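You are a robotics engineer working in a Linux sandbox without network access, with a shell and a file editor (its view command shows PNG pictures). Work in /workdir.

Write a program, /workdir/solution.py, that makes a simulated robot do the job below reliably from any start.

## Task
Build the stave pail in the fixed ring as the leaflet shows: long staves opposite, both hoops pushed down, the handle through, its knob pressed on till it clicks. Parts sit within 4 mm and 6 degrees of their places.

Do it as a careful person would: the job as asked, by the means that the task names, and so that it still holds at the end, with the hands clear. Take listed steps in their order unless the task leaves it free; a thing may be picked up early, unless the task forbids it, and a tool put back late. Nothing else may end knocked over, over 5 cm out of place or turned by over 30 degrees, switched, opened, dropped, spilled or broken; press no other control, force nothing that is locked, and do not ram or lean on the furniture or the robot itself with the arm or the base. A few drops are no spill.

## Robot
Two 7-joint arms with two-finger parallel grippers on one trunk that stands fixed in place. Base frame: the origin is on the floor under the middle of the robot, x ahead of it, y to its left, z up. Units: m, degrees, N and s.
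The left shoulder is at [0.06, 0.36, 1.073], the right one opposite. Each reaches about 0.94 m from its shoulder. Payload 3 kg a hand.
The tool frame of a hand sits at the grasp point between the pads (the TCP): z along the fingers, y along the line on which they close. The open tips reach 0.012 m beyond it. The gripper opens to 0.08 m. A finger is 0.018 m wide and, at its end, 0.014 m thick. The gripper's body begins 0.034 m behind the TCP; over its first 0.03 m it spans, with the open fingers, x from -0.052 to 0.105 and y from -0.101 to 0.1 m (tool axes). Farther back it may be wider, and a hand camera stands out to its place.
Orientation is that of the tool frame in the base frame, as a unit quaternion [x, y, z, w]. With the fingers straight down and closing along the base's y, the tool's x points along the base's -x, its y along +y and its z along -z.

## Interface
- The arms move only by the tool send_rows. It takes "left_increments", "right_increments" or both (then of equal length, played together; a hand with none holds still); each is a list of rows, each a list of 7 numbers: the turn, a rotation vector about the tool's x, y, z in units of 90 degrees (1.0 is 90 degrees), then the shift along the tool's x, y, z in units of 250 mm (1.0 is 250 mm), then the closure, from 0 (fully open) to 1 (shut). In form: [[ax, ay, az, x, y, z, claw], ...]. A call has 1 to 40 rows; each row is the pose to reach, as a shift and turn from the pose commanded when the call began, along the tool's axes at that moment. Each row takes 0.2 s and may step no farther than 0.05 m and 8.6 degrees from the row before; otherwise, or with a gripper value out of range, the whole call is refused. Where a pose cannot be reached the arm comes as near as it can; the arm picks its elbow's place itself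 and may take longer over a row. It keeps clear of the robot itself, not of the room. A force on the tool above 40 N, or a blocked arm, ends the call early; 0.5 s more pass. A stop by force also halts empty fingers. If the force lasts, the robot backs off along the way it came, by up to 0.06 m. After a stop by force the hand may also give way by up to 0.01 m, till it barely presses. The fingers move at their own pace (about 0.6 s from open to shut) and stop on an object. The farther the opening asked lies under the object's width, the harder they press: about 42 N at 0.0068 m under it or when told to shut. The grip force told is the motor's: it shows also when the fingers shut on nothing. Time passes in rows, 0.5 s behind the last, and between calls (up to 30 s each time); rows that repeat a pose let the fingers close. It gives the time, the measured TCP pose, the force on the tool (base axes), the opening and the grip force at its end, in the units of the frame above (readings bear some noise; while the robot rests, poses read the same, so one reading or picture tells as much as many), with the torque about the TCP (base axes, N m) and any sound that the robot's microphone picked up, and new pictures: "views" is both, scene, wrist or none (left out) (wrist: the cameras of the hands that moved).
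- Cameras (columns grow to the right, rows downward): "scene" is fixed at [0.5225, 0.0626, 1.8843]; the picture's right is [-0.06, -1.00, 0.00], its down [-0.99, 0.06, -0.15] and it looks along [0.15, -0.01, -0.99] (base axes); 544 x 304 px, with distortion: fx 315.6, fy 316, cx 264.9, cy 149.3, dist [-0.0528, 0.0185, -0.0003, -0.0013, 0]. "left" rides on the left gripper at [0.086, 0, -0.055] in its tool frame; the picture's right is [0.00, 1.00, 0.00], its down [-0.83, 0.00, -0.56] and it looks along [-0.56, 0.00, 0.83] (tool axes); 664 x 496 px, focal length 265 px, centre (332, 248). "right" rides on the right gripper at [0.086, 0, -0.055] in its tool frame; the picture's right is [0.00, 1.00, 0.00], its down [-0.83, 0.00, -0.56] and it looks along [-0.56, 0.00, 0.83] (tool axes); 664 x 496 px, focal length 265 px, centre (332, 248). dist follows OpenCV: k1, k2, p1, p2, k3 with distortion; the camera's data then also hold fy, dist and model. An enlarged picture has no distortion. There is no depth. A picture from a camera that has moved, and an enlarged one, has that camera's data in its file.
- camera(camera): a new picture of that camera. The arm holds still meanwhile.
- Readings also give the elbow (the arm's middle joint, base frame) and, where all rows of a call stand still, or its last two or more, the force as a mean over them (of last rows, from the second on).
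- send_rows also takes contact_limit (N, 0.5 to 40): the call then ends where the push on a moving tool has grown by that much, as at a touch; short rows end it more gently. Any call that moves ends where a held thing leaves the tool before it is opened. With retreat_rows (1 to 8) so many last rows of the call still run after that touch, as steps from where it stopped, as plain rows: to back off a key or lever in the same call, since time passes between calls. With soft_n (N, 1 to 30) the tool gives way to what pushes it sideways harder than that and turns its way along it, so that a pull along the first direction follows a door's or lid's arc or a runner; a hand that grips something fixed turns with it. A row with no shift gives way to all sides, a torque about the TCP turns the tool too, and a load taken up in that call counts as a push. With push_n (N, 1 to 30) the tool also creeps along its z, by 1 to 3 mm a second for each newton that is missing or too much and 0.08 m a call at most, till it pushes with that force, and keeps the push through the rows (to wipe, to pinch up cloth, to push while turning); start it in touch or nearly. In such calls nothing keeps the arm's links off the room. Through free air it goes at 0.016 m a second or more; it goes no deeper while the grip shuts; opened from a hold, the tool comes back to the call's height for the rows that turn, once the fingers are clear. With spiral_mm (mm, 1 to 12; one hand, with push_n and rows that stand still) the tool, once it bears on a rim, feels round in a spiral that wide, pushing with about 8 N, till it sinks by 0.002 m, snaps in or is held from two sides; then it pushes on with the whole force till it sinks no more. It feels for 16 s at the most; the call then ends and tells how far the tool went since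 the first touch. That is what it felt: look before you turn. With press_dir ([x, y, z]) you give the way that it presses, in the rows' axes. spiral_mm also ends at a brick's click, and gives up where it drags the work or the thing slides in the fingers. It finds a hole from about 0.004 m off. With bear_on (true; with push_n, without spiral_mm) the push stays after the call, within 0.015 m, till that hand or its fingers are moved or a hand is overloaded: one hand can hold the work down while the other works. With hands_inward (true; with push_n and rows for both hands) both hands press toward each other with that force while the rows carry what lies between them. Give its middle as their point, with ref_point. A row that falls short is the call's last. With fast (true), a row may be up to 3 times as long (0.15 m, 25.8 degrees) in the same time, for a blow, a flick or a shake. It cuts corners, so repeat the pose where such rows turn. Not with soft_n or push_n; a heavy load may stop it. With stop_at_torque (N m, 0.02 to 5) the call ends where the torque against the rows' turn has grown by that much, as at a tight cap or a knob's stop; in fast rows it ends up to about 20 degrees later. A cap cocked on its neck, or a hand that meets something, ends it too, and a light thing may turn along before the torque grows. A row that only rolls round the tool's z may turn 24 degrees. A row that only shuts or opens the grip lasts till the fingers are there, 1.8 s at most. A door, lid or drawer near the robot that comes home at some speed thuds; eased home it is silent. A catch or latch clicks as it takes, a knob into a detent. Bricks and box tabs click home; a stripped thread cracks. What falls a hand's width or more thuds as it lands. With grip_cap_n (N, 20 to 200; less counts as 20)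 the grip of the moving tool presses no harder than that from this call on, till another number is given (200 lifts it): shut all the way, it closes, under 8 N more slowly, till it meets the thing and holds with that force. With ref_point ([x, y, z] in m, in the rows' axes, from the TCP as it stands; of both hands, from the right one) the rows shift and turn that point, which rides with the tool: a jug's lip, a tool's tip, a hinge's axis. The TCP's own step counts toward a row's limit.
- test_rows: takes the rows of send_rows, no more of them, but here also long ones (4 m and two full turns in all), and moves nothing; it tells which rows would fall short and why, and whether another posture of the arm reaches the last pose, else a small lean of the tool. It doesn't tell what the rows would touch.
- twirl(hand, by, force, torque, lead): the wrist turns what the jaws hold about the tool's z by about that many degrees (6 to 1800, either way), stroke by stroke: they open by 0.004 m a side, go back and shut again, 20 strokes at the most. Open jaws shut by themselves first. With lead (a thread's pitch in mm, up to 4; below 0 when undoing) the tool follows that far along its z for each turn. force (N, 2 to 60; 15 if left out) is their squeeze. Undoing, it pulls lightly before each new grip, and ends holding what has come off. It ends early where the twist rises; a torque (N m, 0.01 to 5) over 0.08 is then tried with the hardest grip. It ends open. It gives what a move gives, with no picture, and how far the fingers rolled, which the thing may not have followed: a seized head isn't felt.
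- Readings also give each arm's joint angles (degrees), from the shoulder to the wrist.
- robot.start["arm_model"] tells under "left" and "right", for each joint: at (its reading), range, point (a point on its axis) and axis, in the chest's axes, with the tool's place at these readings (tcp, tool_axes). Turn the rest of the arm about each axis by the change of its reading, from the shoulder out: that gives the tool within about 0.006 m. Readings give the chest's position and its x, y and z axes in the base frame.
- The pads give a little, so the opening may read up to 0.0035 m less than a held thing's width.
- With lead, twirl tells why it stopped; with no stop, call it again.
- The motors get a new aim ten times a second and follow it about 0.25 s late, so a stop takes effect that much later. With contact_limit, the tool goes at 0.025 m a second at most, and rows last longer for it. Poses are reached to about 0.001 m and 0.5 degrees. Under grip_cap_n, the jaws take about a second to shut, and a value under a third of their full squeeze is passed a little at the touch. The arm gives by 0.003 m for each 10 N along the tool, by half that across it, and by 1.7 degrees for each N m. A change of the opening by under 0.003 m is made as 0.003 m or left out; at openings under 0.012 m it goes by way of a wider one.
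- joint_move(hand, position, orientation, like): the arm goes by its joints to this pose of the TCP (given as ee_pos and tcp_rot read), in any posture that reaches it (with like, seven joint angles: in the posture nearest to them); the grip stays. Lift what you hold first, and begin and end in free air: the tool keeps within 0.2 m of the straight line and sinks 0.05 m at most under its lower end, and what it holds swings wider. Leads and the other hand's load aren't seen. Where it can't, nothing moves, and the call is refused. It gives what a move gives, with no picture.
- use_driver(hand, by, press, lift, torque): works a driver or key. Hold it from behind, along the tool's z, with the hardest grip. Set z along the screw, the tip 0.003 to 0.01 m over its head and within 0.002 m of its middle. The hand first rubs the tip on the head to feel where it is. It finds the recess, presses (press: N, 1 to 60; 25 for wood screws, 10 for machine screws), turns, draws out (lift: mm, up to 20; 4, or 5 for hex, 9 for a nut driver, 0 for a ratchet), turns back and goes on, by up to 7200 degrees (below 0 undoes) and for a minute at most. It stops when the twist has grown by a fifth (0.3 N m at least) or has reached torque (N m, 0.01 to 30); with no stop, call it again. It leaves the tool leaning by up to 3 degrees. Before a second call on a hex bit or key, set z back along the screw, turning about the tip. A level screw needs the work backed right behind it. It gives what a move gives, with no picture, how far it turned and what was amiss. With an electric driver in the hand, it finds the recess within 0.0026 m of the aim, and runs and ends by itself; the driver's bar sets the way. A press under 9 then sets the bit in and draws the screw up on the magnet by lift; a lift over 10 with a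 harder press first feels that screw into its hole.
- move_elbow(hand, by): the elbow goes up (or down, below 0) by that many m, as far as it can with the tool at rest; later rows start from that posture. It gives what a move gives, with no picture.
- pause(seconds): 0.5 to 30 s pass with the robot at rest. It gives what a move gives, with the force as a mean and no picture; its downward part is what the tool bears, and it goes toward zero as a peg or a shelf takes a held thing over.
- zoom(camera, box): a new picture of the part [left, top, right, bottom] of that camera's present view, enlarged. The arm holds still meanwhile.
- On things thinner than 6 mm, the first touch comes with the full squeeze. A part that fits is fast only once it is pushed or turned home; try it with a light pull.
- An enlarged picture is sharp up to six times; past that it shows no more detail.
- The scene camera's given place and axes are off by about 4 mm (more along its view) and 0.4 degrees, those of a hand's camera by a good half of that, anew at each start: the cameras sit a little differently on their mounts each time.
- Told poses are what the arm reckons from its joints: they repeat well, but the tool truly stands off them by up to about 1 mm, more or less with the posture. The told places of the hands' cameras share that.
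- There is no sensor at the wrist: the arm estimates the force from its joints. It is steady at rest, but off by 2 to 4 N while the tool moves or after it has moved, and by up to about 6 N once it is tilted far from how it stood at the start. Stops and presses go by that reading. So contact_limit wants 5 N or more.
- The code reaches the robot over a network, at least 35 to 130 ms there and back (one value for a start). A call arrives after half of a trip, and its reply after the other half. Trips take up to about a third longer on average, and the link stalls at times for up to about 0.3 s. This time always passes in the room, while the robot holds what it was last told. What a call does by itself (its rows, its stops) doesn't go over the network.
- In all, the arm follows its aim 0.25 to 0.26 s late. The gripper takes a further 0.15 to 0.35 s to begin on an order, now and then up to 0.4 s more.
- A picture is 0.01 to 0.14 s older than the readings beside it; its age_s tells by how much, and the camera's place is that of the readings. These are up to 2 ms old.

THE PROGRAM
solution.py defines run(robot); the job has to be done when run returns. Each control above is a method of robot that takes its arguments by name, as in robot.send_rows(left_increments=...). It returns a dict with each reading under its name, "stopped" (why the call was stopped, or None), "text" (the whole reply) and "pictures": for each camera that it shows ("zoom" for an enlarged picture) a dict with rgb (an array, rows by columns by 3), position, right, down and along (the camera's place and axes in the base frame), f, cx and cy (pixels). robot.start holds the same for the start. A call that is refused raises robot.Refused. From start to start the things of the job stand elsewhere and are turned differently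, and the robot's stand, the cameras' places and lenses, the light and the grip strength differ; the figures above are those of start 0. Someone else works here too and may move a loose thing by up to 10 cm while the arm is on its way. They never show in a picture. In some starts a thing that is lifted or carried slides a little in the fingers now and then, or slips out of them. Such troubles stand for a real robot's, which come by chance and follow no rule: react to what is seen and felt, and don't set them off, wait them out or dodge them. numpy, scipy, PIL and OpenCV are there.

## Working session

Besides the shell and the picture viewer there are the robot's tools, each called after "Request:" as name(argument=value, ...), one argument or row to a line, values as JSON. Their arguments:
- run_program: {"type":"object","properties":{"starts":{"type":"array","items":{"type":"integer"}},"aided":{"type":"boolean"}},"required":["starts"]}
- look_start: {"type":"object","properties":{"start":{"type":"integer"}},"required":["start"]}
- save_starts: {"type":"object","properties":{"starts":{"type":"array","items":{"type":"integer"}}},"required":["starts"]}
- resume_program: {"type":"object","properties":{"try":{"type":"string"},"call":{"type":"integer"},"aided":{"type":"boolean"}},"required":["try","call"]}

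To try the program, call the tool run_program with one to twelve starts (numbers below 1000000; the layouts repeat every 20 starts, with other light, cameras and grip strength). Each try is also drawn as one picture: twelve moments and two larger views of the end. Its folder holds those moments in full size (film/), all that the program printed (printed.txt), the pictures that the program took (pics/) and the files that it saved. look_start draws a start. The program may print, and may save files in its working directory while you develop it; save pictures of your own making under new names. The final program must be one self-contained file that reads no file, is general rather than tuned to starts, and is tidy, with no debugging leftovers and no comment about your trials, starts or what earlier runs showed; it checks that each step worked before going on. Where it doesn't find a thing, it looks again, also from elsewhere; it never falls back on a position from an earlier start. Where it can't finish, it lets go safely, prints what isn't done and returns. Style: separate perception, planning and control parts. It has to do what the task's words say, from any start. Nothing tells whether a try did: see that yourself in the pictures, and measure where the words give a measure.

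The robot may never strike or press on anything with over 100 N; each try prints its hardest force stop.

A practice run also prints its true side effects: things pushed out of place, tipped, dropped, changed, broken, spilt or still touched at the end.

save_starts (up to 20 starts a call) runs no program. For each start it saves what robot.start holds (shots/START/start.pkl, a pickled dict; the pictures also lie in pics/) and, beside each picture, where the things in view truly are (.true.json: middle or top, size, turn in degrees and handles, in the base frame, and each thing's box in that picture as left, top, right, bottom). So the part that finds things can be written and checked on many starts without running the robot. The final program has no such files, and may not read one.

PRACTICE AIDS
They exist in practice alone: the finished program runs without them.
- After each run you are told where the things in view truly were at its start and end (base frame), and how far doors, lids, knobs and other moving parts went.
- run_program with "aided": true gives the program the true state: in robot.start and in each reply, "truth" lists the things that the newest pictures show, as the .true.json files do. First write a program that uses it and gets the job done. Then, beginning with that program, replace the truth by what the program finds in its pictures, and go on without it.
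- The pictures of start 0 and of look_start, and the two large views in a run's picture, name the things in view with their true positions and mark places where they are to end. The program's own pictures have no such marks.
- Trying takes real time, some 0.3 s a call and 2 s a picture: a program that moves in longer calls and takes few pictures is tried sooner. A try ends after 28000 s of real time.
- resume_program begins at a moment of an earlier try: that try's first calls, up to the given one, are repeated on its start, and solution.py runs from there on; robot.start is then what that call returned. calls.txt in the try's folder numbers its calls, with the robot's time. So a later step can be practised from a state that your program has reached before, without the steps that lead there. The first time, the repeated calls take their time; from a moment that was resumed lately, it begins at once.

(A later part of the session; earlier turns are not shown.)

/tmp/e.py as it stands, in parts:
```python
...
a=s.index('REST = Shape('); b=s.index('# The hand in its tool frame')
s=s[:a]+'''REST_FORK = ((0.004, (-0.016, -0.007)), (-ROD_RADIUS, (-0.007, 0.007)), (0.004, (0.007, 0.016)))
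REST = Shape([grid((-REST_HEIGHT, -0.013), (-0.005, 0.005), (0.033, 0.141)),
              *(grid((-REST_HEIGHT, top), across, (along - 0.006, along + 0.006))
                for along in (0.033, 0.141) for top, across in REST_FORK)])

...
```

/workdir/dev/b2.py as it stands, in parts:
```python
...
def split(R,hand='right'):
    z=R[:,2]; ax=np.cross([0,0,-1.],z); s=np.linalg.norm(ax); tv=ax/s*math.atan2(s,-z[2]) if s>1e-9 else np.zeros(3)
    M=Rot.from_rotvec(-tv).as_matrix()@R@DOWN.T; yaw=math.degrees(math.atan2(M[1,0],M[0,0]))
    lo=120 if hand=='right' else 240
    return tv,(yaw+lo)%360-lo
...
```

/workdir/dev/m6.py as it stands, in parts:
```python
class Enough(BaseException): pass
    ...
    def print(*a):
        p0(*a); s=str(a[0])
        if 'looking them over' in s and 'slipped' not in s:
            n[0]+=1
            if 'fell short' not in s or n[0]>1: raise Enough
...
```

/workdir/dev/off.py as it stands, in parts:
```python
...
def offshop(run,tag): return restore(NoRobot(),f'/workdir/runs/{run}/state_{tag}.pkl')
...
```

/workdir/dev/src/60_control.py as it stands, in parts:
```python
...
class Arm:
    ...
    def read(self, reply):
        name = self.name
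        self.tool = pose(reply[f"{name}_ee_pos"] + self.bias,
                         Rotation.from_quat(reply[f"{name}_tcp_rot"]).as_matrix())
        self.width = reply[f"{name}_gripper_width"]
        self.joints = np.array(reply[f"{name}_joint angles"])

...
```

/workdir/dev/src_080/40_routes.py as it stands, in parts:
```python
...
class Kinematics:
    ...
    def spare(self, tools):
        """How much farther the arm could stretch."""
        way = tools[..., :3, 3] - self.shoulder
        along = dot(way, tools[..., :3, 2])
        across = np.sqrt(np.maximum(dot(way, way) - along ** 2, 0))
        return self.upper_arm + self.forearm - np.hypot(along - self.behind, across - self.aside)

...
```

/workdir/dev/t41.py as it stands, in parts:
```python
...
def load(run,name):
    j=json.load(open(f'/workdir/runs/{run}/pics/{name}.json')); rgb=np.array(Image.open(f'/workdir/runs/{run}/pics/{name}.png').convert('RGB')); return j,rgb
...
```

```bash
cd /workdir; cat dev/dbg.py; cat dev/m6.py; cat dev/m1.py; cat dev/off.py
```

```text
import pickle,sys,time as _time
np.set_printoptions(precision=1,suppress=True,linewidth=200)
LOG=[]; CALLS=[0]; QUIET=open('dbg.txt','w'); G=globals()
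MUTE=[False]; DOUBT=False
def say(*a):
    if not MUTE[0] or a[0] in('PRINT','    STOP'): _print('[%d]'%CALLS[0],*a,file=QUIET,flush=True)
_print=print
def print(*a):
    say('PRINT',*a)
    if str(a[0]).startswith('GAVE'): _print(*a)
class Spy:
    def __init__(s,r): s._r=r; s.start=r.start; s.Refused=r.Refused; s.truth=r.start.get('truth'); s.pic=None; s.last=None
    def __getattr__(s,n):
        f=getattr(s._r,n)
        def g(**kw):
            CALLS[0]+=1; r=f(**kw)
            if r.get('pictures'): s.truth=r.get('truth'); s.pic=list(r['pictures'].values())[0]
            if 'time' in r: s.last=r
            for l in r['text'].split('\n'):
                if 'heard' in l or 'out of reach' in l: say('   ',l[:150])
            if r.get('stopped'): say('    STOP',r['stopped'][:70],r['left_wrist_force'],r['right_wrist_force'])
            if 'left_increments' in kw and 'right_increments' in kw: say('   both',*(np.array(r[k])*f for k,f in(('left_ee_pos',1e3),('right_ee_pos',1e3),('left_wrist_force',1),('right_wrist_force',1))))
            return r
        return g
def nm(shape): return next((k for k,v in G.items() if v is shape),None)
def near(truth,body):
    key={'SHO':'short','LON':'long','BRO':'broad','NAR':'narrow','HAN':'pail handle','KNO':'knob'}[nm(body.shape)[:3]]
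    truth=[t for t in truth or [] if key in t['name']]
    if not truth: return ''
    t=min(truth,key=lambda t:np.linalg.norm(np.array(t['centre'])-body.middle))
    return 'vs truth %s tilt %s/%.1f'%((body.middle-t['centre']+OFF)*1e3,t['tilt'],angle(body.pose[:3,2],Z))
OFF=np.zeros(3)
def pack(x):
    if isinstance(x,list): return [pack(y) for y in x]
    if isinstance(x,Body): return (nm(x.shape),x.pose)
    return nm(x) if isinstance(x,Shape) else x
def spy(robot):
    R=Spy(robot); look=Arm.look
    def look2(s,around=None):
        v=look(s,around); pic=dict(R.pic); pic['rgb']=cv2.imencode('.jpg',np.ascontiguousarray(pic['rgb'],np.uint8),[1,97])[1]
        v.rec=dict(pic=pic,cam=v.pose,tool=s.tool,width=s.width,truth=R.truth,call=CALLS[0],arm=s.name); return v
    Arm.look=look2
    def wrap(name,show):
        f=G[name]
        def g(views,*a):
            a0=[pack(x) for x in a]; r=f(views,*a); t=[x for v in views for x in v.rec.get('truth') or []]
            for v in views: v.rec['cam']=v.pose
            LOG.append(dict(fn=name,views=[v.rec for v in views],args=a0,out=r and r.pose))
            out='NONE' if r is None else show(r,views,t,*a)
            if out: say(name[7:],out)
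            return r
        G[name]=g
    def st(r,views,t,shape,place,others,*a):
        l,s,f=stance(r,place); return 'lean %.1f sway %.1f foot %s sup %.2f %s'%(l,s,f*1e3,support(views,r,others),near(t,r))
    def se(r,views,t,stave,place,others):
        l,s,f=stance(r,place); sup=support(views,r,others)
        if abs(l)>1.5 or abs(s)>1.5 or np.abs(f).max()>.002 or sup<.6: return '%.0f '%azimuth(place[:3,0])+st(r,views,t,0,place,others)
    def hd(r,views,t,tool,load,others):
        b=Body(r.shape,tool@r.pose); d=r.pose@inverse(load.pose)
        return '%s shift %s turn %s sup %.2f %s'%(nm(r.shape)[:3],d[:3,3]*1e3,np.degrees(Rotation.from_matrix(d[:3,:3]).as_rotvec()),support(views,b,others),near(t,b))
    def ot(r,views,t,*a): return '%s %s sup %.2f %s'%(nm(r.shape),r.middle*1e3,support(views,r,a[-1]),near(t,r))
    wrap('refind_racked',st); wrap('refind_seated',se); wrap('refind_held',hd); wrap('refind_resting',ot); wrap('refind_hoop',ot)
    frs=G['find_racked_staves']
    def frs2(views,rack):
        e=dict(fn='frs',views=[v.rec for v in views],args=[rack.pose],out=None); LOG.append(e); r=frs(views,rack); e['out']=pack(r)
        say('rack',rack.middle*1e3,' '.join('%.0f,%.0f:%.2f'%(*b.middle[:2]*1e3,support(views,b,[rack,*all_but(r,b)])) for b in r)); return r
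    G['find_racked_staves']=frs2
    fp=G['footprints']
    def fp2(view,tint,variants,count=3,known=()):
        r=fp(view,tint,variants,count,known); LOG.append(dict(fn='fp',views=[view.rec],args=[tint,nm(variants[0].shape),pack(list(known))],out=pack(r)))
        say('footprints',nm(variants[0].shape),[tuple(int(x) for x in b.middle*1e3) for b in r]); return r
    G['footprints']=fp2
    reg=G['register']
    def reg2(v,l,o): r=reg(v,l,o); say('reg',v.rec['arm'][0],r*1e3,*['%.2f'%support([v],b,o) for b in l]); return r
    G['register']=reg2
    return R
def dump(): pickle.dump(LOG,open('log.pkl','wb'))
def save(shop,tag):
    S=dict(call=CALLS[0],arms=[(a.bias,a.correction,a.mount,a.kinematics.__dict__,pack(a.load),a.source,a.opening,a.focal,a.centre,a.picture_size) for a in shop.arms],
      tint=shop.tint,pail=shop.pail,rack=shop.rack.pose,floor=shop.floor,last={k:v for k,v in shop.robot.last.items() if k!='pictures'},**{k:pack(getattr(shop,k)) for k in ('racked','seated','fitted','strays','slots','loose','rest')})
    pickle.dump(S,open('state_%s.pkl'%tag,'wb')); say('STATE',tag)
def restore(R,path):
    S=pickle.load(open(path,'rb')); B=lambda x: x and Body(G[x[0]],x[1]); shop=Workshop.__new__(Workshop); shop.robot=R; arms=[]; CALLS[0]=S['call']; R.last=S['last']
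    for name,t in zip(('left','right'),S['arms']):
        a=Arm.__new__(Arm); a.robot,a.name=R,name; a.kinematics=Kinematics.__new__(Kinematics)
        a.bias,a.correction,a.mount,a.kinematics.__dict__,l,a.source,a.opening,a.focal,a.centre,a.picture_size=t; a.load=B(l); a.read(S['last']); arms.append(a)
    shop.left,shop.right=shop.arms=tuple(arms); shop.tint,shop.floor,shop.rack=S['tint'],S['floor'],Body(RACK,S['rack']); shop.set_pail(S['pail']); shop.keep_out=np.zeros((0,3))
    for k in ('racked','seated','fitted','strays','slots'): setattr(shop,k,[B(x) for x in S.get(k,S['racked'] if k=='slots' else [])])
    shop.loose=[B(x) for x in S.get('loose',[])]; shop.rest=B(S.get('rest'))
    OFF[:]=np.array([.81,.1,.755])-shop.pail[:3,3]
    return shop
def report(R,tag,C=np.array([.81,.1])):
    out=[]
    for t in R.truth or []:
        c=np.array(t['centre']); d=c[:2]-C
        if np.linalg.norm(d)<.13 and t['name']!='pail bottom':
            if 'stave' in t['name']: out.append('%s%.0f r%.0f z%.0f t%d'%(t['name'][0],np.degrees(np.arctan2(d[1],d[0])),np.linalg.norm(d)*1e3,t['foot_top_z'][0]*1e3-755,t['tilt']))
            else: out.append('%s %s t%d'%(t['name'],t['centre'],t['tilt']))
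    say(tag,' | '.join(out))
def job(robot,first=0,path=None,last=9,leave=True):
    R=spy(robot); t=_time.time(); shop=restore(R,path) if path else Workshop(R)
    seat,insp=StaveWork.seat,StaveWork.inspect
    def seat2(s,arm,stave,place,plan,ar): say('=== seat',round(azimuth(place[:3,0])),arm.name,'cost %.1f'%plan.cost); save(shop,'s%d'%len(shop.seated)); return seat(s,arm,stave,place,plan,ar)
    rev,pp,ex=Stock.review,Stock.plan_pickup,Racking.exchange
    def rev2(s):
        for a in shop.arms: s.set_down(a)
        n=len(LOG); MUTE[0]=True; t=_time.time()
        try: rev(s)
        finally: MUTE[0]=False
        T=[x for v in LOG[n]['views'] for x in v.get('truth') or []]; del LOG[n+1:]
        say('REVIEW racked',len(shop.racked),'seated',len(shop.seated),'strays',['%s %s %s'%(nm(b.shape)[0],b.middle*1e3,near(T,b)) for b in shop.strays],'missing',s.missing(LONG_STAVE),s.missing(SHORT_STAVE),round(_time.time()-t)); save(shop,'r%d'%CALLS[0])
    def pp2(s,b,*sh):
        if sh: r=pp(s,b,*sh); say('PICKUP after',sh[0]*1e3,bool(r)); return r
        t=_time.time(); r=pp(s,b); say('PICKUP',b.middle*1e3,'out',b.pose[:3,0]*10,'up',b.pose[:3,2]*10,r and (r[0].name,round(r[1].cost*1e3,1),'edge' if on_edges(r[1].grip) else 'face',r[1].grip[:3,3]*1e3,r[1].tool[:3,2]*10,r[1].opening),round(_time.time()-t)); save(shop,'p%d'%CALLS[0]); return r
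    Stock.review,Stock.plan_pickup=rev2,pp2
    ms=Stock.make_sure_of; rs=G['refit_stray']; SH=[0]
    def rs2(*a): r=rs(*a); SH[0]=r[0]; return r
    def ms2(s,b): r=ms(s,b); m,MUTE[0]=MUTE[0],False; say('SURE',nm(b.shape)[0],b.middle*1e3,'%.2f'%SH[0],near(R.truth,b)); MUTE[0]=m; return r
    Stock.make_sure_of=ms2; G['refit_stray']=rs2
    def insp2(s,arm,lim): insp(s,arm,lim); report(R,'   ->')
    StaveWork.seat,StaveWork.inspect=seat2,insp2
    wp=Arm.wipe
    def wp2(a,poses,f): t0=a.tool; say('PICKUP wipe from',t0[:3,3]*1e3,R.last[a.name+'_wrist_force']); wp(a,poses,f); say('PICKUP wiped',(a.tool[:3,3]-t0[:3,3])*1e3,R.last[a.name+'_wrist_force'],R.last['stopped'])
    Arm.wipe=wp2
    if DOUBT:
        adv=StaveWork.advance
        def adv2(s,**k):
            StaveWork.advance=adv; raise Trouble('test')
        StaveWork.advance=adv2
    steps=steps_of(shop)
    try:
        for k in range(first,min(last+1,len(steps))):
            say('######## step',k,steps[k][0])
            if k==6 and first==6: steps[k][1].__self__.__dict__.update(restore_handle(shop))
            steps[k][1]()
            if k==0: OFF[:]=np.array([.81,.1,.755])-shop.pail[:3,3]; say('survey',shop.pail[:3,3]*1e3,shop.right.bias*1e3)
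            report(R,'   =>'); save(shop,str(k))
    except (Trouble,robot.Refused) as e:
        import traceback; print('GAVE UP',k,e); say(traceback.format_exc()); save(shop,'fail')
    finally: dump()
    if leave: shop.leave()
def restore_handle(shop):
    u=sorted((b for b in shop.seated if b.shape is LONG_STAVE),key=lambda b:-b.middle[1]); a,b=(outward(x.pose,[outer_radius(HOLE_HEIGHT),0,HOLE_HEIGHT]) for x in u)
    return dict(uprights=u,crowns=np.concatenate([x.cloud[x.shape.cloud[:,2]>SHORT_HEIGHT] for x in u]),entry=a,exit=b,axis=unit(a-b))
def rejoin(robot,path):
    R=spy(robot); shop=restore(R,path)
    for a in shop.arms: a.read(robot.start)
    return R,shop
def shot(v,name): cv2.imwrite(name,cv2.imdecode(v.rec['pic']['rgb'],1)[...,::-1])
class Enough(BaseException): pass
def run(robot):
    global print
    p0=print; n=[0]
    def print(*a):
        p0(*a); s=str(a[0])
        if 'looking them over' in s and 'slipped' not in s:
            n[0]+=1
            if 'fell short' not in s or n[0]>1: raise Enough
    snd=Arm._send; on=[False]
    def snd2(a,poses,**o):
        t0=a.tool
        try: return snd(a,poses,**o)
        finally:
            r=a.robot.last
            if 'out of reach' in r['text'] or r['stopped'] or on[0]:
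                say('  SEND',a.name,len(poses),'from',t0[:3,3]*1e3,'to',poses[-1][:3,3]*1e3,poses[-1][:3,2]*10,poses[-1][:3,0]*10,'at',a.tool[:3,3]*1e3,'off %.1f'%apart(a.tool,poses[-1])[1],'J',a.joints,'w %.1f'%(a.width*1e3),'F',r[a.name+'_wrist_force'])
                if 'out of reach' in r['text']: say('  TEXT',[l for l in r['text'].split('\n') if 'out of reach' in l]); pickle.dump((t0,poses,a.joints),open('short_%d.pkl'%CALLS[0],'wb'))
            if on[0]==2 and len(poses)>0:
                a.look(np.array([[.81,.1,.8],[.81,.2,.95],[.81,0,.95]]))
                say('     T',[(t['centre'],t['tilt'],t['yaw']) for t in a.robot.truth if t['centre'][1]>-.02 and ('long' in t['name'] or 'bottom' in t['name'])])
    Arm._send=snd2
    def trace(cls,name,level):
        f=getattr(cls,name)
        def g(*a,**k):
            old=on[0]; on[0]=level; say('>>>',name)
            try: return f(*a,**k)
            finally: on[0]=old
        setattr(cls,name,g)
    lg=StaveWork.let_go
    def lg2(s,arm,place,seated):
        on[0]=2*(arm.load.shape is LONG_STAVE)
        try: lg(s,arm,place,seated)
        finally: on[0]=False
    StaveWork.let_go=lg2
    trace(StaveWork,'straighten',2); trace(StaveWork,'prop',2); trace(Stock,'retrieve',1)
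    st=StaveWork.straighten
    def st2(s,stave): save(s.shop,'str%d'%CALLS[0]); return st(s,stave)
    StaveWork.straighten=st2
    seat=StaveWork.seat
    def seat3(s,*a):
        if len(s.shop.seated)>=6: raise Enough
        return seat(s,*a)
    StaveWork.seat=seat3
    try: job(robot,0,None,1,False)
    except Enough: pass
def run(robot): job(robot)
exec(open('/workdir/dev/lib.py').read())
import os
os.makedirs('/tmp/off',exist_ok=True); os.chdir('/tmp/off'); exec(open('/workdir/dev/dbg.py').read()); os.chdir('/workdir'); print=_print
np.set_printoptions(precision=3)
class NoRobot:
    Refused=KeyError
def offshop(run,tag): return restore(NoRobot(),f'/workdir/runs/{run}/state_{tag}.pkl')
def logof(run): return pickle.load(open(f'/workdir/runs/{run}/log.pkl','rb'))
def B(x): return Body(G[x[0]],x[1])
```

```bash
cd /workdir; grep -n "^\[5[3-6][0-9]\]" runs/081_start115/dbg.txt | cut -c1-330; python3 - <<'E'
import pickle,numpy as np
s=pickle.load(open('/workdir/shots/0/start.pkl','rb')) if __import__('os').path.exists('/workdir/shots/0/start.pkl') else None
if s:
    for n in ('left','right'): print(n,s['arm_model'][n])
E
```

```text
155:[530]   SEND right 2 from [ 498.8 -450.  1048.6] to [ 500. -450. 1050.] [ -0.  -0. -10.] [-10.   0.   0.] at [ 500.  -449.9 1050.2] off 0.5 J [-23.1 -15.5  11.1 138.8   3.   56.4 -13.9] w 79.8 F [-1.1, -0.2, 1.4]
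156:[531]   SEND right 2 from [ 500.  -449.9 1050.2] to [ 500. -450. 1050.] [ -0.  -0. -10.] [-10.   0.   0.] at [ 500.  -450.  1050.2] off 0.3 J [-23.  -15.4  10.8 138.7   3.7  56.6 -14.6] w 79.8 F [-0.2, -0.1, -0.9]
157:[532]   SEND right 2 from [ 500.  -450.  1050.2] to [ 500. -450. 1050.] [ -0.  -0. -10.] [-10.   0.   0.] at [ 500.  -450.1 1050.2] off 0.3 J [-23.  -15.4  10.8 138.7   3.7  56.6 -14.5] w 79.8 F [-0.3, 0.0, -0.8]
158:[533]   SEND left 14 from [ 499.2  450.  1049.9] to [601.8 -26.1 799. ] [  0.2   0.2 -10. ] [-10.    0.   -0.2] at [601.8 -26.2 798.9] off 0.3 J [ 26.3  42.5  10.4  99.1 -14.1  39.5  44.9] w 57.9 F [-0.3, -0.6, -0.6]
159:[534]   SEND left 2 from [601.8 -26.2 798.9] to [601.8 -26.1 799. ] [  0.2   0.2 -10. ] [-10.    0.   -0.2] at [601.6 -25.8 798.8] off 0.1 J [ 26.2  42.4  10.4  99.4 -14.   39.3  44.7] w 57.9 F [-0.3, -1.0, -1.3]
160:[535]   SEND left 2 from [601.6 -25.8 798.8] to [601.8 -26.1 799. ] [  0.2   0.2 -10. ] [-10.    0.   -0.2] at [602.3 -26.5 798.8] off 0.2 J [ 26.2  42.5  10.4  99.1 -14.   39.4  44.7] w 57.9 F [-1.2, 0.4, -1.4]
161:[536]   SEND left 2 from [602.3 -26.5 798.8] to [601.8 -26.1 799. ] [  0.2   0.2 -10. ] [-10.    0.   -0.2] at [601.5 -25.9 798.8] off 0.4 J [ 26.1  42.2  10.4  99.8 -14.1  38.5  44.8] w 57.9 F [-0.2, -1.3, -1.5]
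162:[536] PRINT A stave has fallen; picking it up
163:[538]   SEND left 9 from [601.5 -25.9 798.8] to [602.8 -25.1 754. ] [  0.2   0.2 -10. ] [-10.    0.   -0.2] at [602.8 -25.1 754.3] off 0.4 J [ 26.6  47.8   9.6  97.2 -14.4  36.   44.7] w 57.9 F [-0.2, -2.9, -1.3]
164:[539]   SEND left 3 from [602.8 -25.1 754.3] to [602.8 -25.1 754.3] [  0.2   0.2 -10. ] [-10.    0.   -0.2] at [602.9 -24.9 754.2] off 0.0 J [ 26.6  47.9   9.5  97.2 -14.4  36.   44.7] w 42.6 F [-0.4, -2.7, -0.8]
165:[540]   SEND left 6 from [602.9 -24.9 754.2] to [602.9 -24.9 814.2] [  0.2   0.2 -10. ] [-10.    0.   -0.2] at [602.3 -24.8 814.7] off 0.1 J [ 25.6  40.6  10.9  99.7 -12.8  40.8  43.7] w 42.6 F [-0.5, -2.4, -2.1]
166:[541]     right hand out of reach, approached as far as the arm can: row 21 (row 21: the arm would meet the robot's body; short by 0.011 m and 8.0 degrees)
167:[541]   SEND right 31 from [ 500.  -450.1 1050.2] to [ 389.5 -243.3  924.4] [8.6 5.  0.6] [-1.8  1.9  9.7] at [ 390.7 -372.3  970.8] off 54.2 J [ 33.8 -52.6 -53.1 173.9 113.8   8.2 -45.7] w 79.8 F [-0.8, 0.6, 2.7]
168:[541]   TEXT ["right hand out of reach, approached as far as the arm can: row 21 (row 21: the arm would meet the robot's body; short by 0.011 m and 8.0 degrees)"]
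169:[542] held LON shift [-0.8  0.1  1.3] turn [-0.  -0.2  0.2] sup 0.67 vs truth [ 0.4 -0.4 -0.9] tilt 94/94.4
170:[543]     right hand out of reach, approached as far as the arm can: row 12 (row 12: joint 5, 6 at its end (1 is at the shoulder); short by 0.009 m and 6.0 degr
171:[543]   SEND right 20 from [ 390.7 -372.3  970.8] to [ 500. -450. 1050.] [  0.   0. -10.] [-10.  -0.   0.] at [ 451.3 -415.1 1013. ] off 49.0 J [  64.7  -28.   -71.5  134.1  164.5  -32.6 -138.7] w 79.8 F [-0.3, 0.1, 1.0]
172:[543]   TEXT ['right hand out of reach, approached as far as the arm can: row 12 (row 12: joint 5, 6 at its end (1 is at the shoulder); short by 0.009 m and 6.0 degrees)']
173:[543] PRINT Standing the staves: the right arm fell short; looking them over
174:[558] PRINT Standing the staves: the right arm fell short; looking them over
left {'at': [7.33, 8.85, 5.9, 105.97, -0.99, 65.29, 13.59], 'range': [[-164.0, 164.0], [-99.0, 99.0], [-164.0, 164.0], [6.0, 174.0], [-164.0, 164.0], [-33.0, 179.0], [-209.0, 119.0]], 'point': [[0.06, 0.36, 0.0], [0.06, 0.36, 0.0], [0.1082, 0.3538, 0.3122], [0.1876, 0.335, 0.2996], [0.5604, 0.2464, 0.2136], [0.5604, 0.2464, 0.2136], [0.6458, 0.2258, 0.1065]], 'axis': [[0.0, 0.0, -1.0], [0.1276, 0.9918, 0.0], [-0.1526, 0.0196, -0.9881], [0.2277, 0.9736, -0.0158], [-0.8826, 0.2132, 0.419], [0.2347, 0.9721, -0.0002], [0.0011, -0.0001, 1.0]], 'slides': [False, False, False, False, False, False, False], 'tcp': [0.6457, 0.2258, 0.0065], 'tool_axes': [[-1.0, -0.0003, 0.0011], [-0.0003, 1.0, 0.0001], [-0.0011, 0.0001, -1.0]]}
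right {'at': [6.03, 2.76, 5.19, 126.59, -0.48, 50.72, 11.44], 'range': [[-164.0, 164.0], [-99.0, 99.0], [-164.0, 164.0], [6.0, 174.0], [-164.0, 164.0], [-33.0, 179.0], [-209.0, 119.0]], 'point': [[0.06, -0.36, 0.0], [0.06, -0.36, 0.0], [0.0751, -0.3584, 0.3156], [0.1559, -0.3424, 0.3117], [0.4984, -0.2736, 0.1321], [0.4984, -0.2736, 0.1321], [0.5846, -0.2563, 0.025]], 'axis': [[0.0, 0.0, 1.0], [-0.1051, 0.9945, 0.0], [0.0478, 0.0051, 0.9988], [-0.1946, 0.9809, 0.0044], [0.7581, 0.1532, -0.6339], [-0.1998, 0.9798, -0.0021], [-0.0006, -0.0023, -1.0]], 'slides': [False, False, False, False, False, False, False], 'tcp': [0.5845, -0.2565, -0.075], 'tool_axes': [[-1.0, -0.0014, 0.0006], [-0.0014, 1.0, -0.0023], [-0.0006, -0.0023, -1.0]]}
```

```bash
cd /workdir; cat dev/src/00_head.py; cat dev/src/73_hoopwork.py dev/src/74_handlework.py
```

```text
"""Builds the stave pail: ten staves, two hoops, the handle and its knob.

The file has five parts: geometry, the parts' shapes, perception, planning and control.
The job at its end strings them together. Lengths are in metres, forces in newtons,
and a pose is a 4 x 4 matrix.
"""
import contextlib
import functools
import itertools
import math
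from dataclasses import dataclass

import cv2
import numpy as np
from scipy.optimize import least_squares
from scipy.spatial import ConvexHull
from scipy.spatial.transform import Rotation


class Trouble(Exception):
    """A step did not work out; it may be tried again."""


class NoWay(Trouble):
    """The hand cannot get there."""


class Slipped(Trouble):
    """The held thing has left the fingers."""


# ======================================================================================
# The job: the hoops
# ======================================================================================

class HoopWork:
    """Lays a hoop over the staves and pushes it down to its ledge."""

    WIDTHS = (0.001, 0.005)

    def __init__(self, shop, shape):
        self.shop, self.shape = shop, shape
        self.hoop = None

    def run(self):
        shop = self.shop
        shop.park(shop.right)
        self.lay_on(shop.left)
        self.hoop = Body(self.shape, hoop_seat(self.shape, shop.pail))
        shop.fitted.append(self.hoop)
        self.measure(shop.left)
        for _ in range(3):
            self.push(shop.left, range(100, 181, 5))
            self.push(shop.right, range(260, 179, -5))
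            self.measure(shop.right)
            height = inward(shop.pail, self.hoop.pose[:3, 3])[2] - self.shape.ledge
            if height < 0.0022 and angle(self.hoop.pose[:3, 2], Z) < 2:
                return
            print(f"The hoop is still {1000 * height:.0f} mm above its ledge")
        raise Trouble("the hoop does not go down")

    def lay_on(self, arm):
        shop = self.shop
        goals = hoop_goals(self.shape, centre_of_tops(shop.seated, shop.pail))
        for _ in range(ATTEMPTS):
            shop.fetch(arm, self.shape, hoop_grips, goals, HOOP_OPENING, self.WIDTHS)
            try:
                self.lower(arm, goals)
                return
            except Trouble as trouble:
                print(f"Laying a hoop on: {trouble}")
                shop.put_back(arm, HOOP_OPENING)
        raise Trouble("the hoop could not be laid on")

    def lower(self, arm, goals):
        """The inner finger cannot follow below the short staves' tops, so the hoop is let go there."""
        shop = self.shop
        above, low = shop.choose_goal(arm, goals, LET_GO_OPENING)
        shop.travel(arm, arm.holding(above))
        shop.check_load(arm)
        arm.settle(arm.holding(above))
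        arm.move(arm.holding(shifted(low, 0.02 * Z)), 0.008)
        shop.check_load(arm)
        end = arm.holding(low)
        end[2, 3] += shop.pail[2, 3] + SHORT_HEIGHT + 0.002 - finger_corners(end, LET_GO_OPENING)[:, 2].min()
        arm.settle(shifted(end, 0.018 * Z))
        if arm.feel(line(arm.tool, end, 0.003)):
            raise Trouble("it catches on the staves")
        arm.grip(LET_GO_OPENING)
        arm.load = None

    def measure(self, arm):
        shop, views = self.shop, []
        around = cloud_of(shop.seated + shop.base)
        for view in shop.views_of(arm, outward(shop.pail, 0.07 * Z), 0.27, ((1.2, 0), (1, 0.8), (1, -0.8)), around):
            views.append(view)
            seen = refind_hoop(views, self.shape, shop.pail, shop.bodies(self.hoop))
            if seen:
                self.hoop.pose = seen.pose
                return
        raise Trouble("the hoop cannot be seen on the pail")

    def push(self, arm, bearings):
        """Presses on the hoop's rim with the shut fingertips."""
        shop = self.shop
        shop.park(shop.other(arm))
        touch = plan_hoop_push(arm.kinematics, self.shape, shop.pail, bearings, shop.obstacles(arm))
        rim = self.hoop.cloud[:, 2].max() - (shop.pail[2, 3] + self.shape.ledge + self.shape.height)
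        start = shifted(touch, (max(rim, 0) + 0.006) * Z)
        hover = shop.hover_over(arm, start, 0.0)
        shop.travel(arm, hover, 0.0)
        arm.move(start, 0.01)
        arm.settle(start)
        arm.feel(line(arm.tool, shifted(touch, -0.003 * Z), 0.0015), 12)
        arm.move(start, 0.005)
        arm.move(hover, 0.01)


# ======================================================================================
# The job: the handle and its knob
# ======================================================================================

class HandleWork:
    """The left hand puts the handle through, and holds it while the right presses the knob on."""

    WIDTHS = (0.017, 0.025)
    PLAY, PRESS_STEP, SAG = 0.0017, 0.0015, 0.001

    def __init__(self, shop):
        self.shop = shop
        self.uprights = self.crowns = self.entry = self.exit = self.axis = None

    def measure_holes(self):
        shop, views = self.shop, []
        self.uprights = sorted((stave for stave in shop.seated if stave.shape is LONG_STAVE),
                               key=lambda stave: -stave.middle[1])
        self.crowns = np.concatenate([stave.cloud[stave.shape.cloud[:, 2] > SHORT_HEIGHT]
                                      for stave in self.uprights])
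        for arm, leans in ((shop.right, ((1.0, -0.8), (1.5, 1.2))), (shop.left, ((1.0, 0.8), (0.1, 0)))):
            shop.park(shop.other(arm))
            views += shop.views_of(arm, self.crowns.mean(axis=0), 0.22, leans, self.crowns)
        for stave in self.uprights:
            others = shop.bodies(stave)
            stave.pose = fit(views, stave, [0.001, 0.002, 0.0005, 1, 1, 1.5], others, FOOT).pose
            if support(views, stave, others) < LEAST_SUPPORT:
                raise Trouble("the long staves cannot be made out")
        self.entry, self.exit = (outward(stave.pose, [outer_radius(HOLE_HEIGHT), 0, HOLE_HEIGHT])
                                 for stave in self.uprights)
        self.axis = unit(self.entry - self.exit)

    # ---------------------------------------------------------------- the handle

    def put_through(self):
        shop, arm = self.shop, self.shop.left
        for _ in range(ATTEMPTS):
            self.measure_holes()
            goals = rolled_goals(self.entry - (ROD_LENGTH - self.PLAY) * self.axis, self.axis, ROD_LENGTH + 0.012)
            shop.fetch(arm, HANDLE, lambda body: round_grips(body, shop.table_height), goals,
                       ROUND_OPENING, self.WIDTHS)
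            try:
                self.thread(arm, goals)
                return
            except Trouble as trouble:
                print(f"Putting the handle through: {trouble}")
                self.draw_out(arm)
                shop.park(shop.right)
                shop.put_back(arm, ROUND_OPENING)
        raise Trouble("the handle could not be put through")

    def thread(self, arm, goals):
        """Goes in by stages, aiming anew before each hole and seeing that the pail has not been pushed."""
        shop = self.shop
        before, home = shop.choose_goal(arm, goals, ROUND_OPENING)
        shop.travel(arm, arm.holding(shifted(before, 0.02 * self.axis)))
        with shop.keeping_out_of(outward(arm.holding(home), arm.cloud())):
            self.watch()
        across = np.linalg.norm(self.entry - self.exit)
        offset = self.sight(arm)
        for depth in (-0.008, 0.012, across / 2, across - 0.02, across - 0.004, ROD_LENGTH - self.PLAY):
            wanted = pose(self.entry - depth * self.axis, home[:3, :3])
            for _ in range(3):
                tool = shifted(arm.holding(wanted), offset)
                if arm.feel(line(arm.tool, tool, 0.004, 1)):
                    raise Trouble("the handle meets something")
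                arm.settle(tool)
                offset = self.sight(arm)
                if apart(shifted(arm.held().pose, -offset), wanted)[0] < 0.0008:
                    break

    def watch(self):
        """The right hand's camera looks at the handle's way from the side."""
        return self.shop.view(self.shop.right, self.entry, 0.35 * Z - X, 0.25, 0, self.crowns, self.axis)

    def sight(self, arm):
        """Sees where the held handle is as against the long staves, with both hands' cameras.

        Returns by how much the arm's told place is off here.
        """
        shop = self.shop
        around = np.concatenate([self.crowns, arm.held().cloud])
        views = [arm.look(around), shop.other(arm).look(around)]
        others = [*shop.bodies(), arm.held()]
        offsets = [register(view, self.uprights, others) for view in views]
        if any(np.linalg.norm(np.cross(offset, view.pose[:3, 2])) > 0.004 for offset, view in zip(offsets, views)):
            raise Trouble("the pail has been pushed")
        load = refind_held(views, shifted(arm.tool, -offsets[0]), arm.load, shop.bodies())
        if not load:
            raise Trouble("the handle cannot be made out")
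        arm.load = load
        return offsets[0]

    def draw_out(self, arm):
        depth = dot(self.entry - arm.held().pose[:3, 3], self.axis) if arm.load else -1
        if depth > -0.015:
            arm.move(shifted(arm.tool, (depth + 0.02) * self.axis), 0.006)

    # ---------------------------------------------------------------- the knob

    def fit_knob(self):
        shop = self.shop
        try:
            self.bring_knob(shop.right)
            self.release(shop.right)
        finally:
            self.release(shop.left)

    def release(self, arm):
        self.shop.fitted.append(arm.held())
        arm.grip(ROUND_OPENING)
        arm.load = None
        arm.move(backed(arm.tool, 0.04), 0.008)

    def bring_knob(self, arm):
        shop = self.shop
        handle = shop.left.held()
        goals = rolled_goals(outward(handle.pose, KNOB_DEPTH * Z), -handle.pose[:3, 2], KNOB_DEPTH + 0.03)
        for _ in range(ATTEMPTS):
            shop.fetch(arm, KNOB, lambda body: round_grips(body, shop.table_height), goals,
                       ROUND_OPENING, self.WIDTHS)
            try:
                self.put_knob_on(arm, goals)
                return
            except Trouble as trouble:
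                print(f"Putting the knob on: {trouble}")
                shop.put_back(arm, ROUND_OPENING)
        raise Trouble("the knob could not be put on")

    def put_knob_on(self, arm, goals):
        shop = self.shop
        far, home = shop.choose_goal(arm, goals, ROUND_OPENING)
        shop.travel(arm, arm.holding(far))
        way = -home[:3, 2]
        side = np.cross(way, Z)
        for aside in self.SAG * Z + 0.002 * np.array([0 * Z, -Z, Z, side, -side]):
            tool = arm.holding(shifted(home, -(KNOB_DEPTH + 0.01) * way))
            for gap in (0.01, 0.004):
                arm.move(tool, 0.008)
                arm.settle(tool)
                tool = arm.holding(shifted(self.aim_knob(arm, home), aside - (KNOB_DEPTH + gap) * way))
            arm.settle(tool)
            if self.press(arm, way, 0.004) or self.is_fast(arm, tool):
                return
            print("The knob has not clicked; trying again")
        arm.move(arm.holding(far), 0.008)
        raise Trouble("the knob does not click")

    def aim_knob(self, arm, home):
        """The knob's pose when it is home, in the places that its own arm tells."""
        shop = self.shop
        handle, upright = shop.left.held(), self.uprights[1]
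        view = arm.look(np.concatenate([arm.held().cloud, padded(handle.pose[:3, 3], 0.03)]))
        arm.load = refind_held([view], arm.tool, arm.load, [*shop.bodies(), handle]) or arm.load
        offset = register(view, [upright], [*shop.bodies(), handle, arm.held()])
        handle = fit([view], handle, [0.0007, 0.0007, 0.002, 0, 0, 0], [*shop.bodies(), arm.held()])
        return pose(outward(handle.pose, KNOB_DEPTH * Z) + offset, home[:3, :3])

    def press(self, arm, way, gap):
        """Presses the knob on while the other hand holds the handle against it. Tells whether it clicked.

        The arms give under the load. How far they have given is the measure of the force, and
        both are steered back against it so that the pail bears nothing.
        """
        shop, holder = self.shop, self.shop.other(arm)
        starts = {hand: hand.tool[:3, 3] for hand in shop.arms}
        sent = {hand: np.zeros(3) for hand in shop.arms}
        gone, given = dict(sent), 0.0
        while True:
            steps = {arm: self.PRESS_STEP * way - 0.7 * (gone[arm] - dot(gone[arm], way) * way),
                     holder: -0.7 * gone[holder] - (given > 0.001) * 0.6 * self.PRESS_STEP * way}
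            reply = shift_together(shop.robot, steps)
            sent = {hand: sent[hand] + steps[hand] for hand in steps}
            gone = {hand: hand.tool[:3, 3] - starts[hand] for hand in steps}
            closed, given = dot(gone[arm] - gone[holder], way), dot(sent[arm] - gone[arm], way)
            clicked = "snap" in reply["text"] or "click" in reply["text"]
            if (clicked or reply["stopped"] or closed > gap + KNOB_DEPTH + 0.006
                    or given > (0.003 if closed < gap + 0.003 else 0.019)):
                break
        if not reply["stopped"]:
            shift_together(shop.robot, {arm: closed * way - sent[arm], holder: -sent[holder]})
        return clicked

    @staticmethod
    def is_fast(arm, off):
        """Tries to draw the knob off with a light pull, and tells whether it holds."""
        home = arm.tool
        held = arm.feel(line(home, off, 0.002), 8)
        if held:
            arm.move(home, 0.002)
        return held

    def check(self):
        """Sees that the handle lies through both holes, with its knob all the way on."""
        shop = self.shop
        knob, handle = shop.fitted[-2:]
        shop.park(shop.left)
        self.watch()
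        view = shop.right.look(np.concatenate([self.crowns, handle.cloud, knob.cloud]))
        register(view, self.uprights, shop.bodies())
        for body in (handle, knob):
            body.pose = fit([view], body, [0.001, 0.001, 0.004, 0.5, 0.5, 0], shop.bodies(body), reach=0.005).pose
            if support([view], body, shop.bodies(body)) < LEAST_SUPPORT:
                raise Trouble("the handle and its knob are not where they were let go")
        if abs(inward(handle.pose, knob.pose[:3, 3])[2] - KNOB_DEPTH) > 0.003:
            raise Trouble("the knob is not all the way on")
```

```bash
cd /workdir; cat > /tmp/t60.py <<'E'
exec(open('/workdir/dev/off.py').read())
import glob
shop=offshop('081_start115','p528')
K={a.name:a.kinematics for a in shop.arms}
print('arm',K['left'].upper_arm+K['left'].forearm,K['left'].behind,K['left'].aside)
out=[]
for p in sorted(glob.glob('/workdir/runs/0[6-8]*/log.pkl')):
    try: L=pickle.load(open(p,'rb'))
    except Exception as e: continue
    for e in L:
        for v in e.get('views',[]):
            if 'tool' in v: out.append((float(K[v['arm']].spare(v['tool'])),p.split('/')[3],v['call'],v['arm'],tuple(np.round(v['tool'][:3,3],2)),tuple(np.round(v['tool'][:3,2],2)),e['fn']))
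out=sorted(set(out),reverse=True)
print(len(out),np.percentile([o[0] for o in out],[50,90,99,99.9]))
for o in out[:25]: print('%.3f'%o[0],*o[1:4],np.array(o[4]),np.array(o[5]),o[6])
t0,poses,j=pickle.load(open('/workdir/runs/081_start115/short_541.pkl','rb'))
print(K['right'].spare(np.array(poses)))
E
time python3 /tmp/t60.py; grep -n "\.ease(\|\.spare(" dev/src/*.py
```

```text
arm 0.7193228136673946 0.20702664170007468 0.08805804691445775
6684 [0.029 0.145 0.252 0.322]
0.469 069_start89 1641 left [0.44 0.2  0.87] [ 0.61 -0.79  0.07] refind_held
0.464 069_start88 1845 left [0.46 0.22 0.89] [ 0.65 -0.75  0.12] refind_held
0.352 075_start79 862 left [0.5  0.23 0.91] [ 0.1   0.23 -0.97] refind_resting
0.330 075_start79 875 left [0.5  0.54 0.9 ] [ 0.09 -0.2  -0.98] refind_resting
0.328 074_start79 1006 left [0.51 0.52 0.91] [ 0.03 -0.09 -1.  ] refind_resting
0.326 069_start89 1765 right [ 0.64 -0.26  0.92] [ 0.94 -0.   -0.35] refind_held
0.322 077_start100 829 right [ 0.65 -0.26  0.96] [ 0.68 -0.01 -0.73] refind_racked
0.322 069_start89 1767 right [ 0.64 -0.26  0.9 ] [ 0.94 -0.02 -0.35] refind_held
0.318 068_start76 843 right [ 0.65 -0.26  0.96] [ 0.64  0.   -0.77] refind_racked
0.318 068_start76 1218 right [ 0.65 -0.26  0.96] [ 0.64 -0.01 -0.77] refind_racked
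0.308 075_start79 852 left [0.51 0.58 0.91] [ 0.01  0.   -1.  ] refind_resting
0.306 074_start79 981 left [0.51 0.58 0.91] [ 0.01 -0.   -1.  ] refind_resting
0.304 068_start86 742 left [0.52 0.16 0.89] [ 0.1   0.19 -0.98] refind_resting
0.302 075_start79 782 left [0.51 0.58 0.91] [ 0.02 -0.   -1.  ] refind_resting
0.301 074_start79 912 left [0.51 0.59 0.9 ] [ 0.02 -0.02 -1.  ] refind_resting
0.298 069_start92 1098 right [ 0.56 -0.17  1.15] [ 0.11  0.85 -0.52] refind_held
0.298 069_start90 1049 right [ 0.64 -0.18  0.89] [ 0.66  0.01 -0.75] refind_held
0.297 069_start89 2106 right [ 0.67 -0.26  0.95] [ 0.6   0.01 -0.8 ] refind_racked
0.294 069_start90 1051 right [ 0.65 -0.18  0.87] [ 0.66  0.   -0.75] refind_held
0.292 068_start86 755 left [0.53 0.14 0.89] [ 0.1   0.17 -0.98] refind_resting
0.289 068_start86 709 left [0.53 0.14 0.89] [ 0.1   0.18 -0.98] refind_resting
0.288 068_start86 684 left [0.53 0.13 0.89] [ 0.1   0.17 -0.98] refind_resting
0.286 074_start79 991 left [0.5  0.08 0.9 ] [ 0.1   0.12 -0.99] refind_resting
0.284 075_start79 827 left [0.51 0.03 0.9 ] [-0.11 -0.57 -0.82] refind_resting
0.275 068_start86 694 left [0.52 0.09 0.89] [ 0.14  0.16 -0.98] refind_resting
[0.33  0.347 0.364 0.381 0.398 0.415 0.432 0.448 0.464 0.48  0.495 0.509 0.523 0.536 0.548 0.559 0.569 0.578 0.586 0.592 0.597 0.602 0.606 0.609 0.61  0.611 0.61  0.606 0.597 0.582 0.561]
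dev/src/40_routes.py:93:        swing = np.interp(self.spare(tools), [0.0, 0.03], [-4.0, 10.0])
dev/src/40_routes.py:99:        return np.min([(self.spare(tools) - 0.002) / 0.002, self.twist_room(tools) / 3,
dev/src/40_routes.py:146:        return (self.kinematics.ease(tools) > 0) & self.relief.clears(tools, self.cloud)
dev/src/40_routes.py:151:        ease, twists = self.kinematics.ease(tools), self.kinematics.wrist_angles(tools)[0]
dev/src/40_routes.py:223:            passable = self.relief.clears(tools, self.cloud, 0.004) & (self.kinematics.spare(tools) > 0.002)
dev/src/40_routes.py:247:        easy = ((self.kinematics.spare(tools) > 0.008) & (self.kinematics.twist_room(tools) > 20)
dev/src/41_staves.py:71:    return (shortfall(kinematics.spare(tool), 0.005)
dev/src/41_staves.py:80:        spare, gap = kinematics.spare(tools).min(), kinematics.gaps(tools, EDGE_OPENING, obstacles).min()
dev/src/41_staves.py:142:        if (askew or router.kinematics.spare(tool) < 0.002 or seated.gaps(stave).min() < -0.002
dev/src/42_loose.py:23:    return (shortfall(kinematics.spare(tools), 0.015).sum() + 10 * strain(kinematics, tools).sum()
dev/src/42_loose.py:24:            + 0.02 * shortfall(kinematics.ease(tools), 0.5).sum()
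dev/src/42_loose.py:47:        if (kinematics.ease(tools).min() > 0.3 and kinematics.spare(tools).min() > 0.006
dev/src/42_loose.py:68:        if kinematics.ease(tools).min() > 0.3 and outward(tool, PALM_BOXES.reshape(-1, 3))[:, 2].min() > place[2, 3]:
dev/src/42_loose.py:111:    grips = [grip for grip in grips if kinematics.spare(grip.pose) > 0.003]
dev/src/42_loose.py:130:    return cheapest(Option(cost(goal @ grip), goal) for goal in goals if kinematics.spare(goal @ grip).min() > 0)
dev/src/42_loose.py:170:        if kinematics.spare(tool) > 0.005 and hand_distance(tool, 0.0, above).min() > 0.0035:
dev/src/43_retrieval.py:61:    return ((kinematics.spare(tools) > 0.001) & (kinematics.twist_room(tools) > 0)
dev/src/43_retrieval.py:121:                    options.append(Option(shortfall(gap, 0.008) + shortfall(kinematics.spare(tools).min(), 0.008)
dev/src/43_retrieval.py:136:                                        & (kinematics.ease(tools) > 0).all(axis=1)))
dev/src/43_retrieval.py:190:                costs += (shortfall(kinematics.ease(tools), 0.7) + 0.1 * shortfall(from_own_side, 0.6)
dev/src/43_retrieval.py:223:            if kinematics.ease(tools).min() > 0.2 and kinematics.spare(tools).min() > 0.004:
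dev/src/70_workshop.py:75:            free = router.relief.clears(tools, router.cloud) & (arm.kinematics.spare(tools) > 0)
real	0m3.176s
user	0m1.798s
sys	0m0.532s
```

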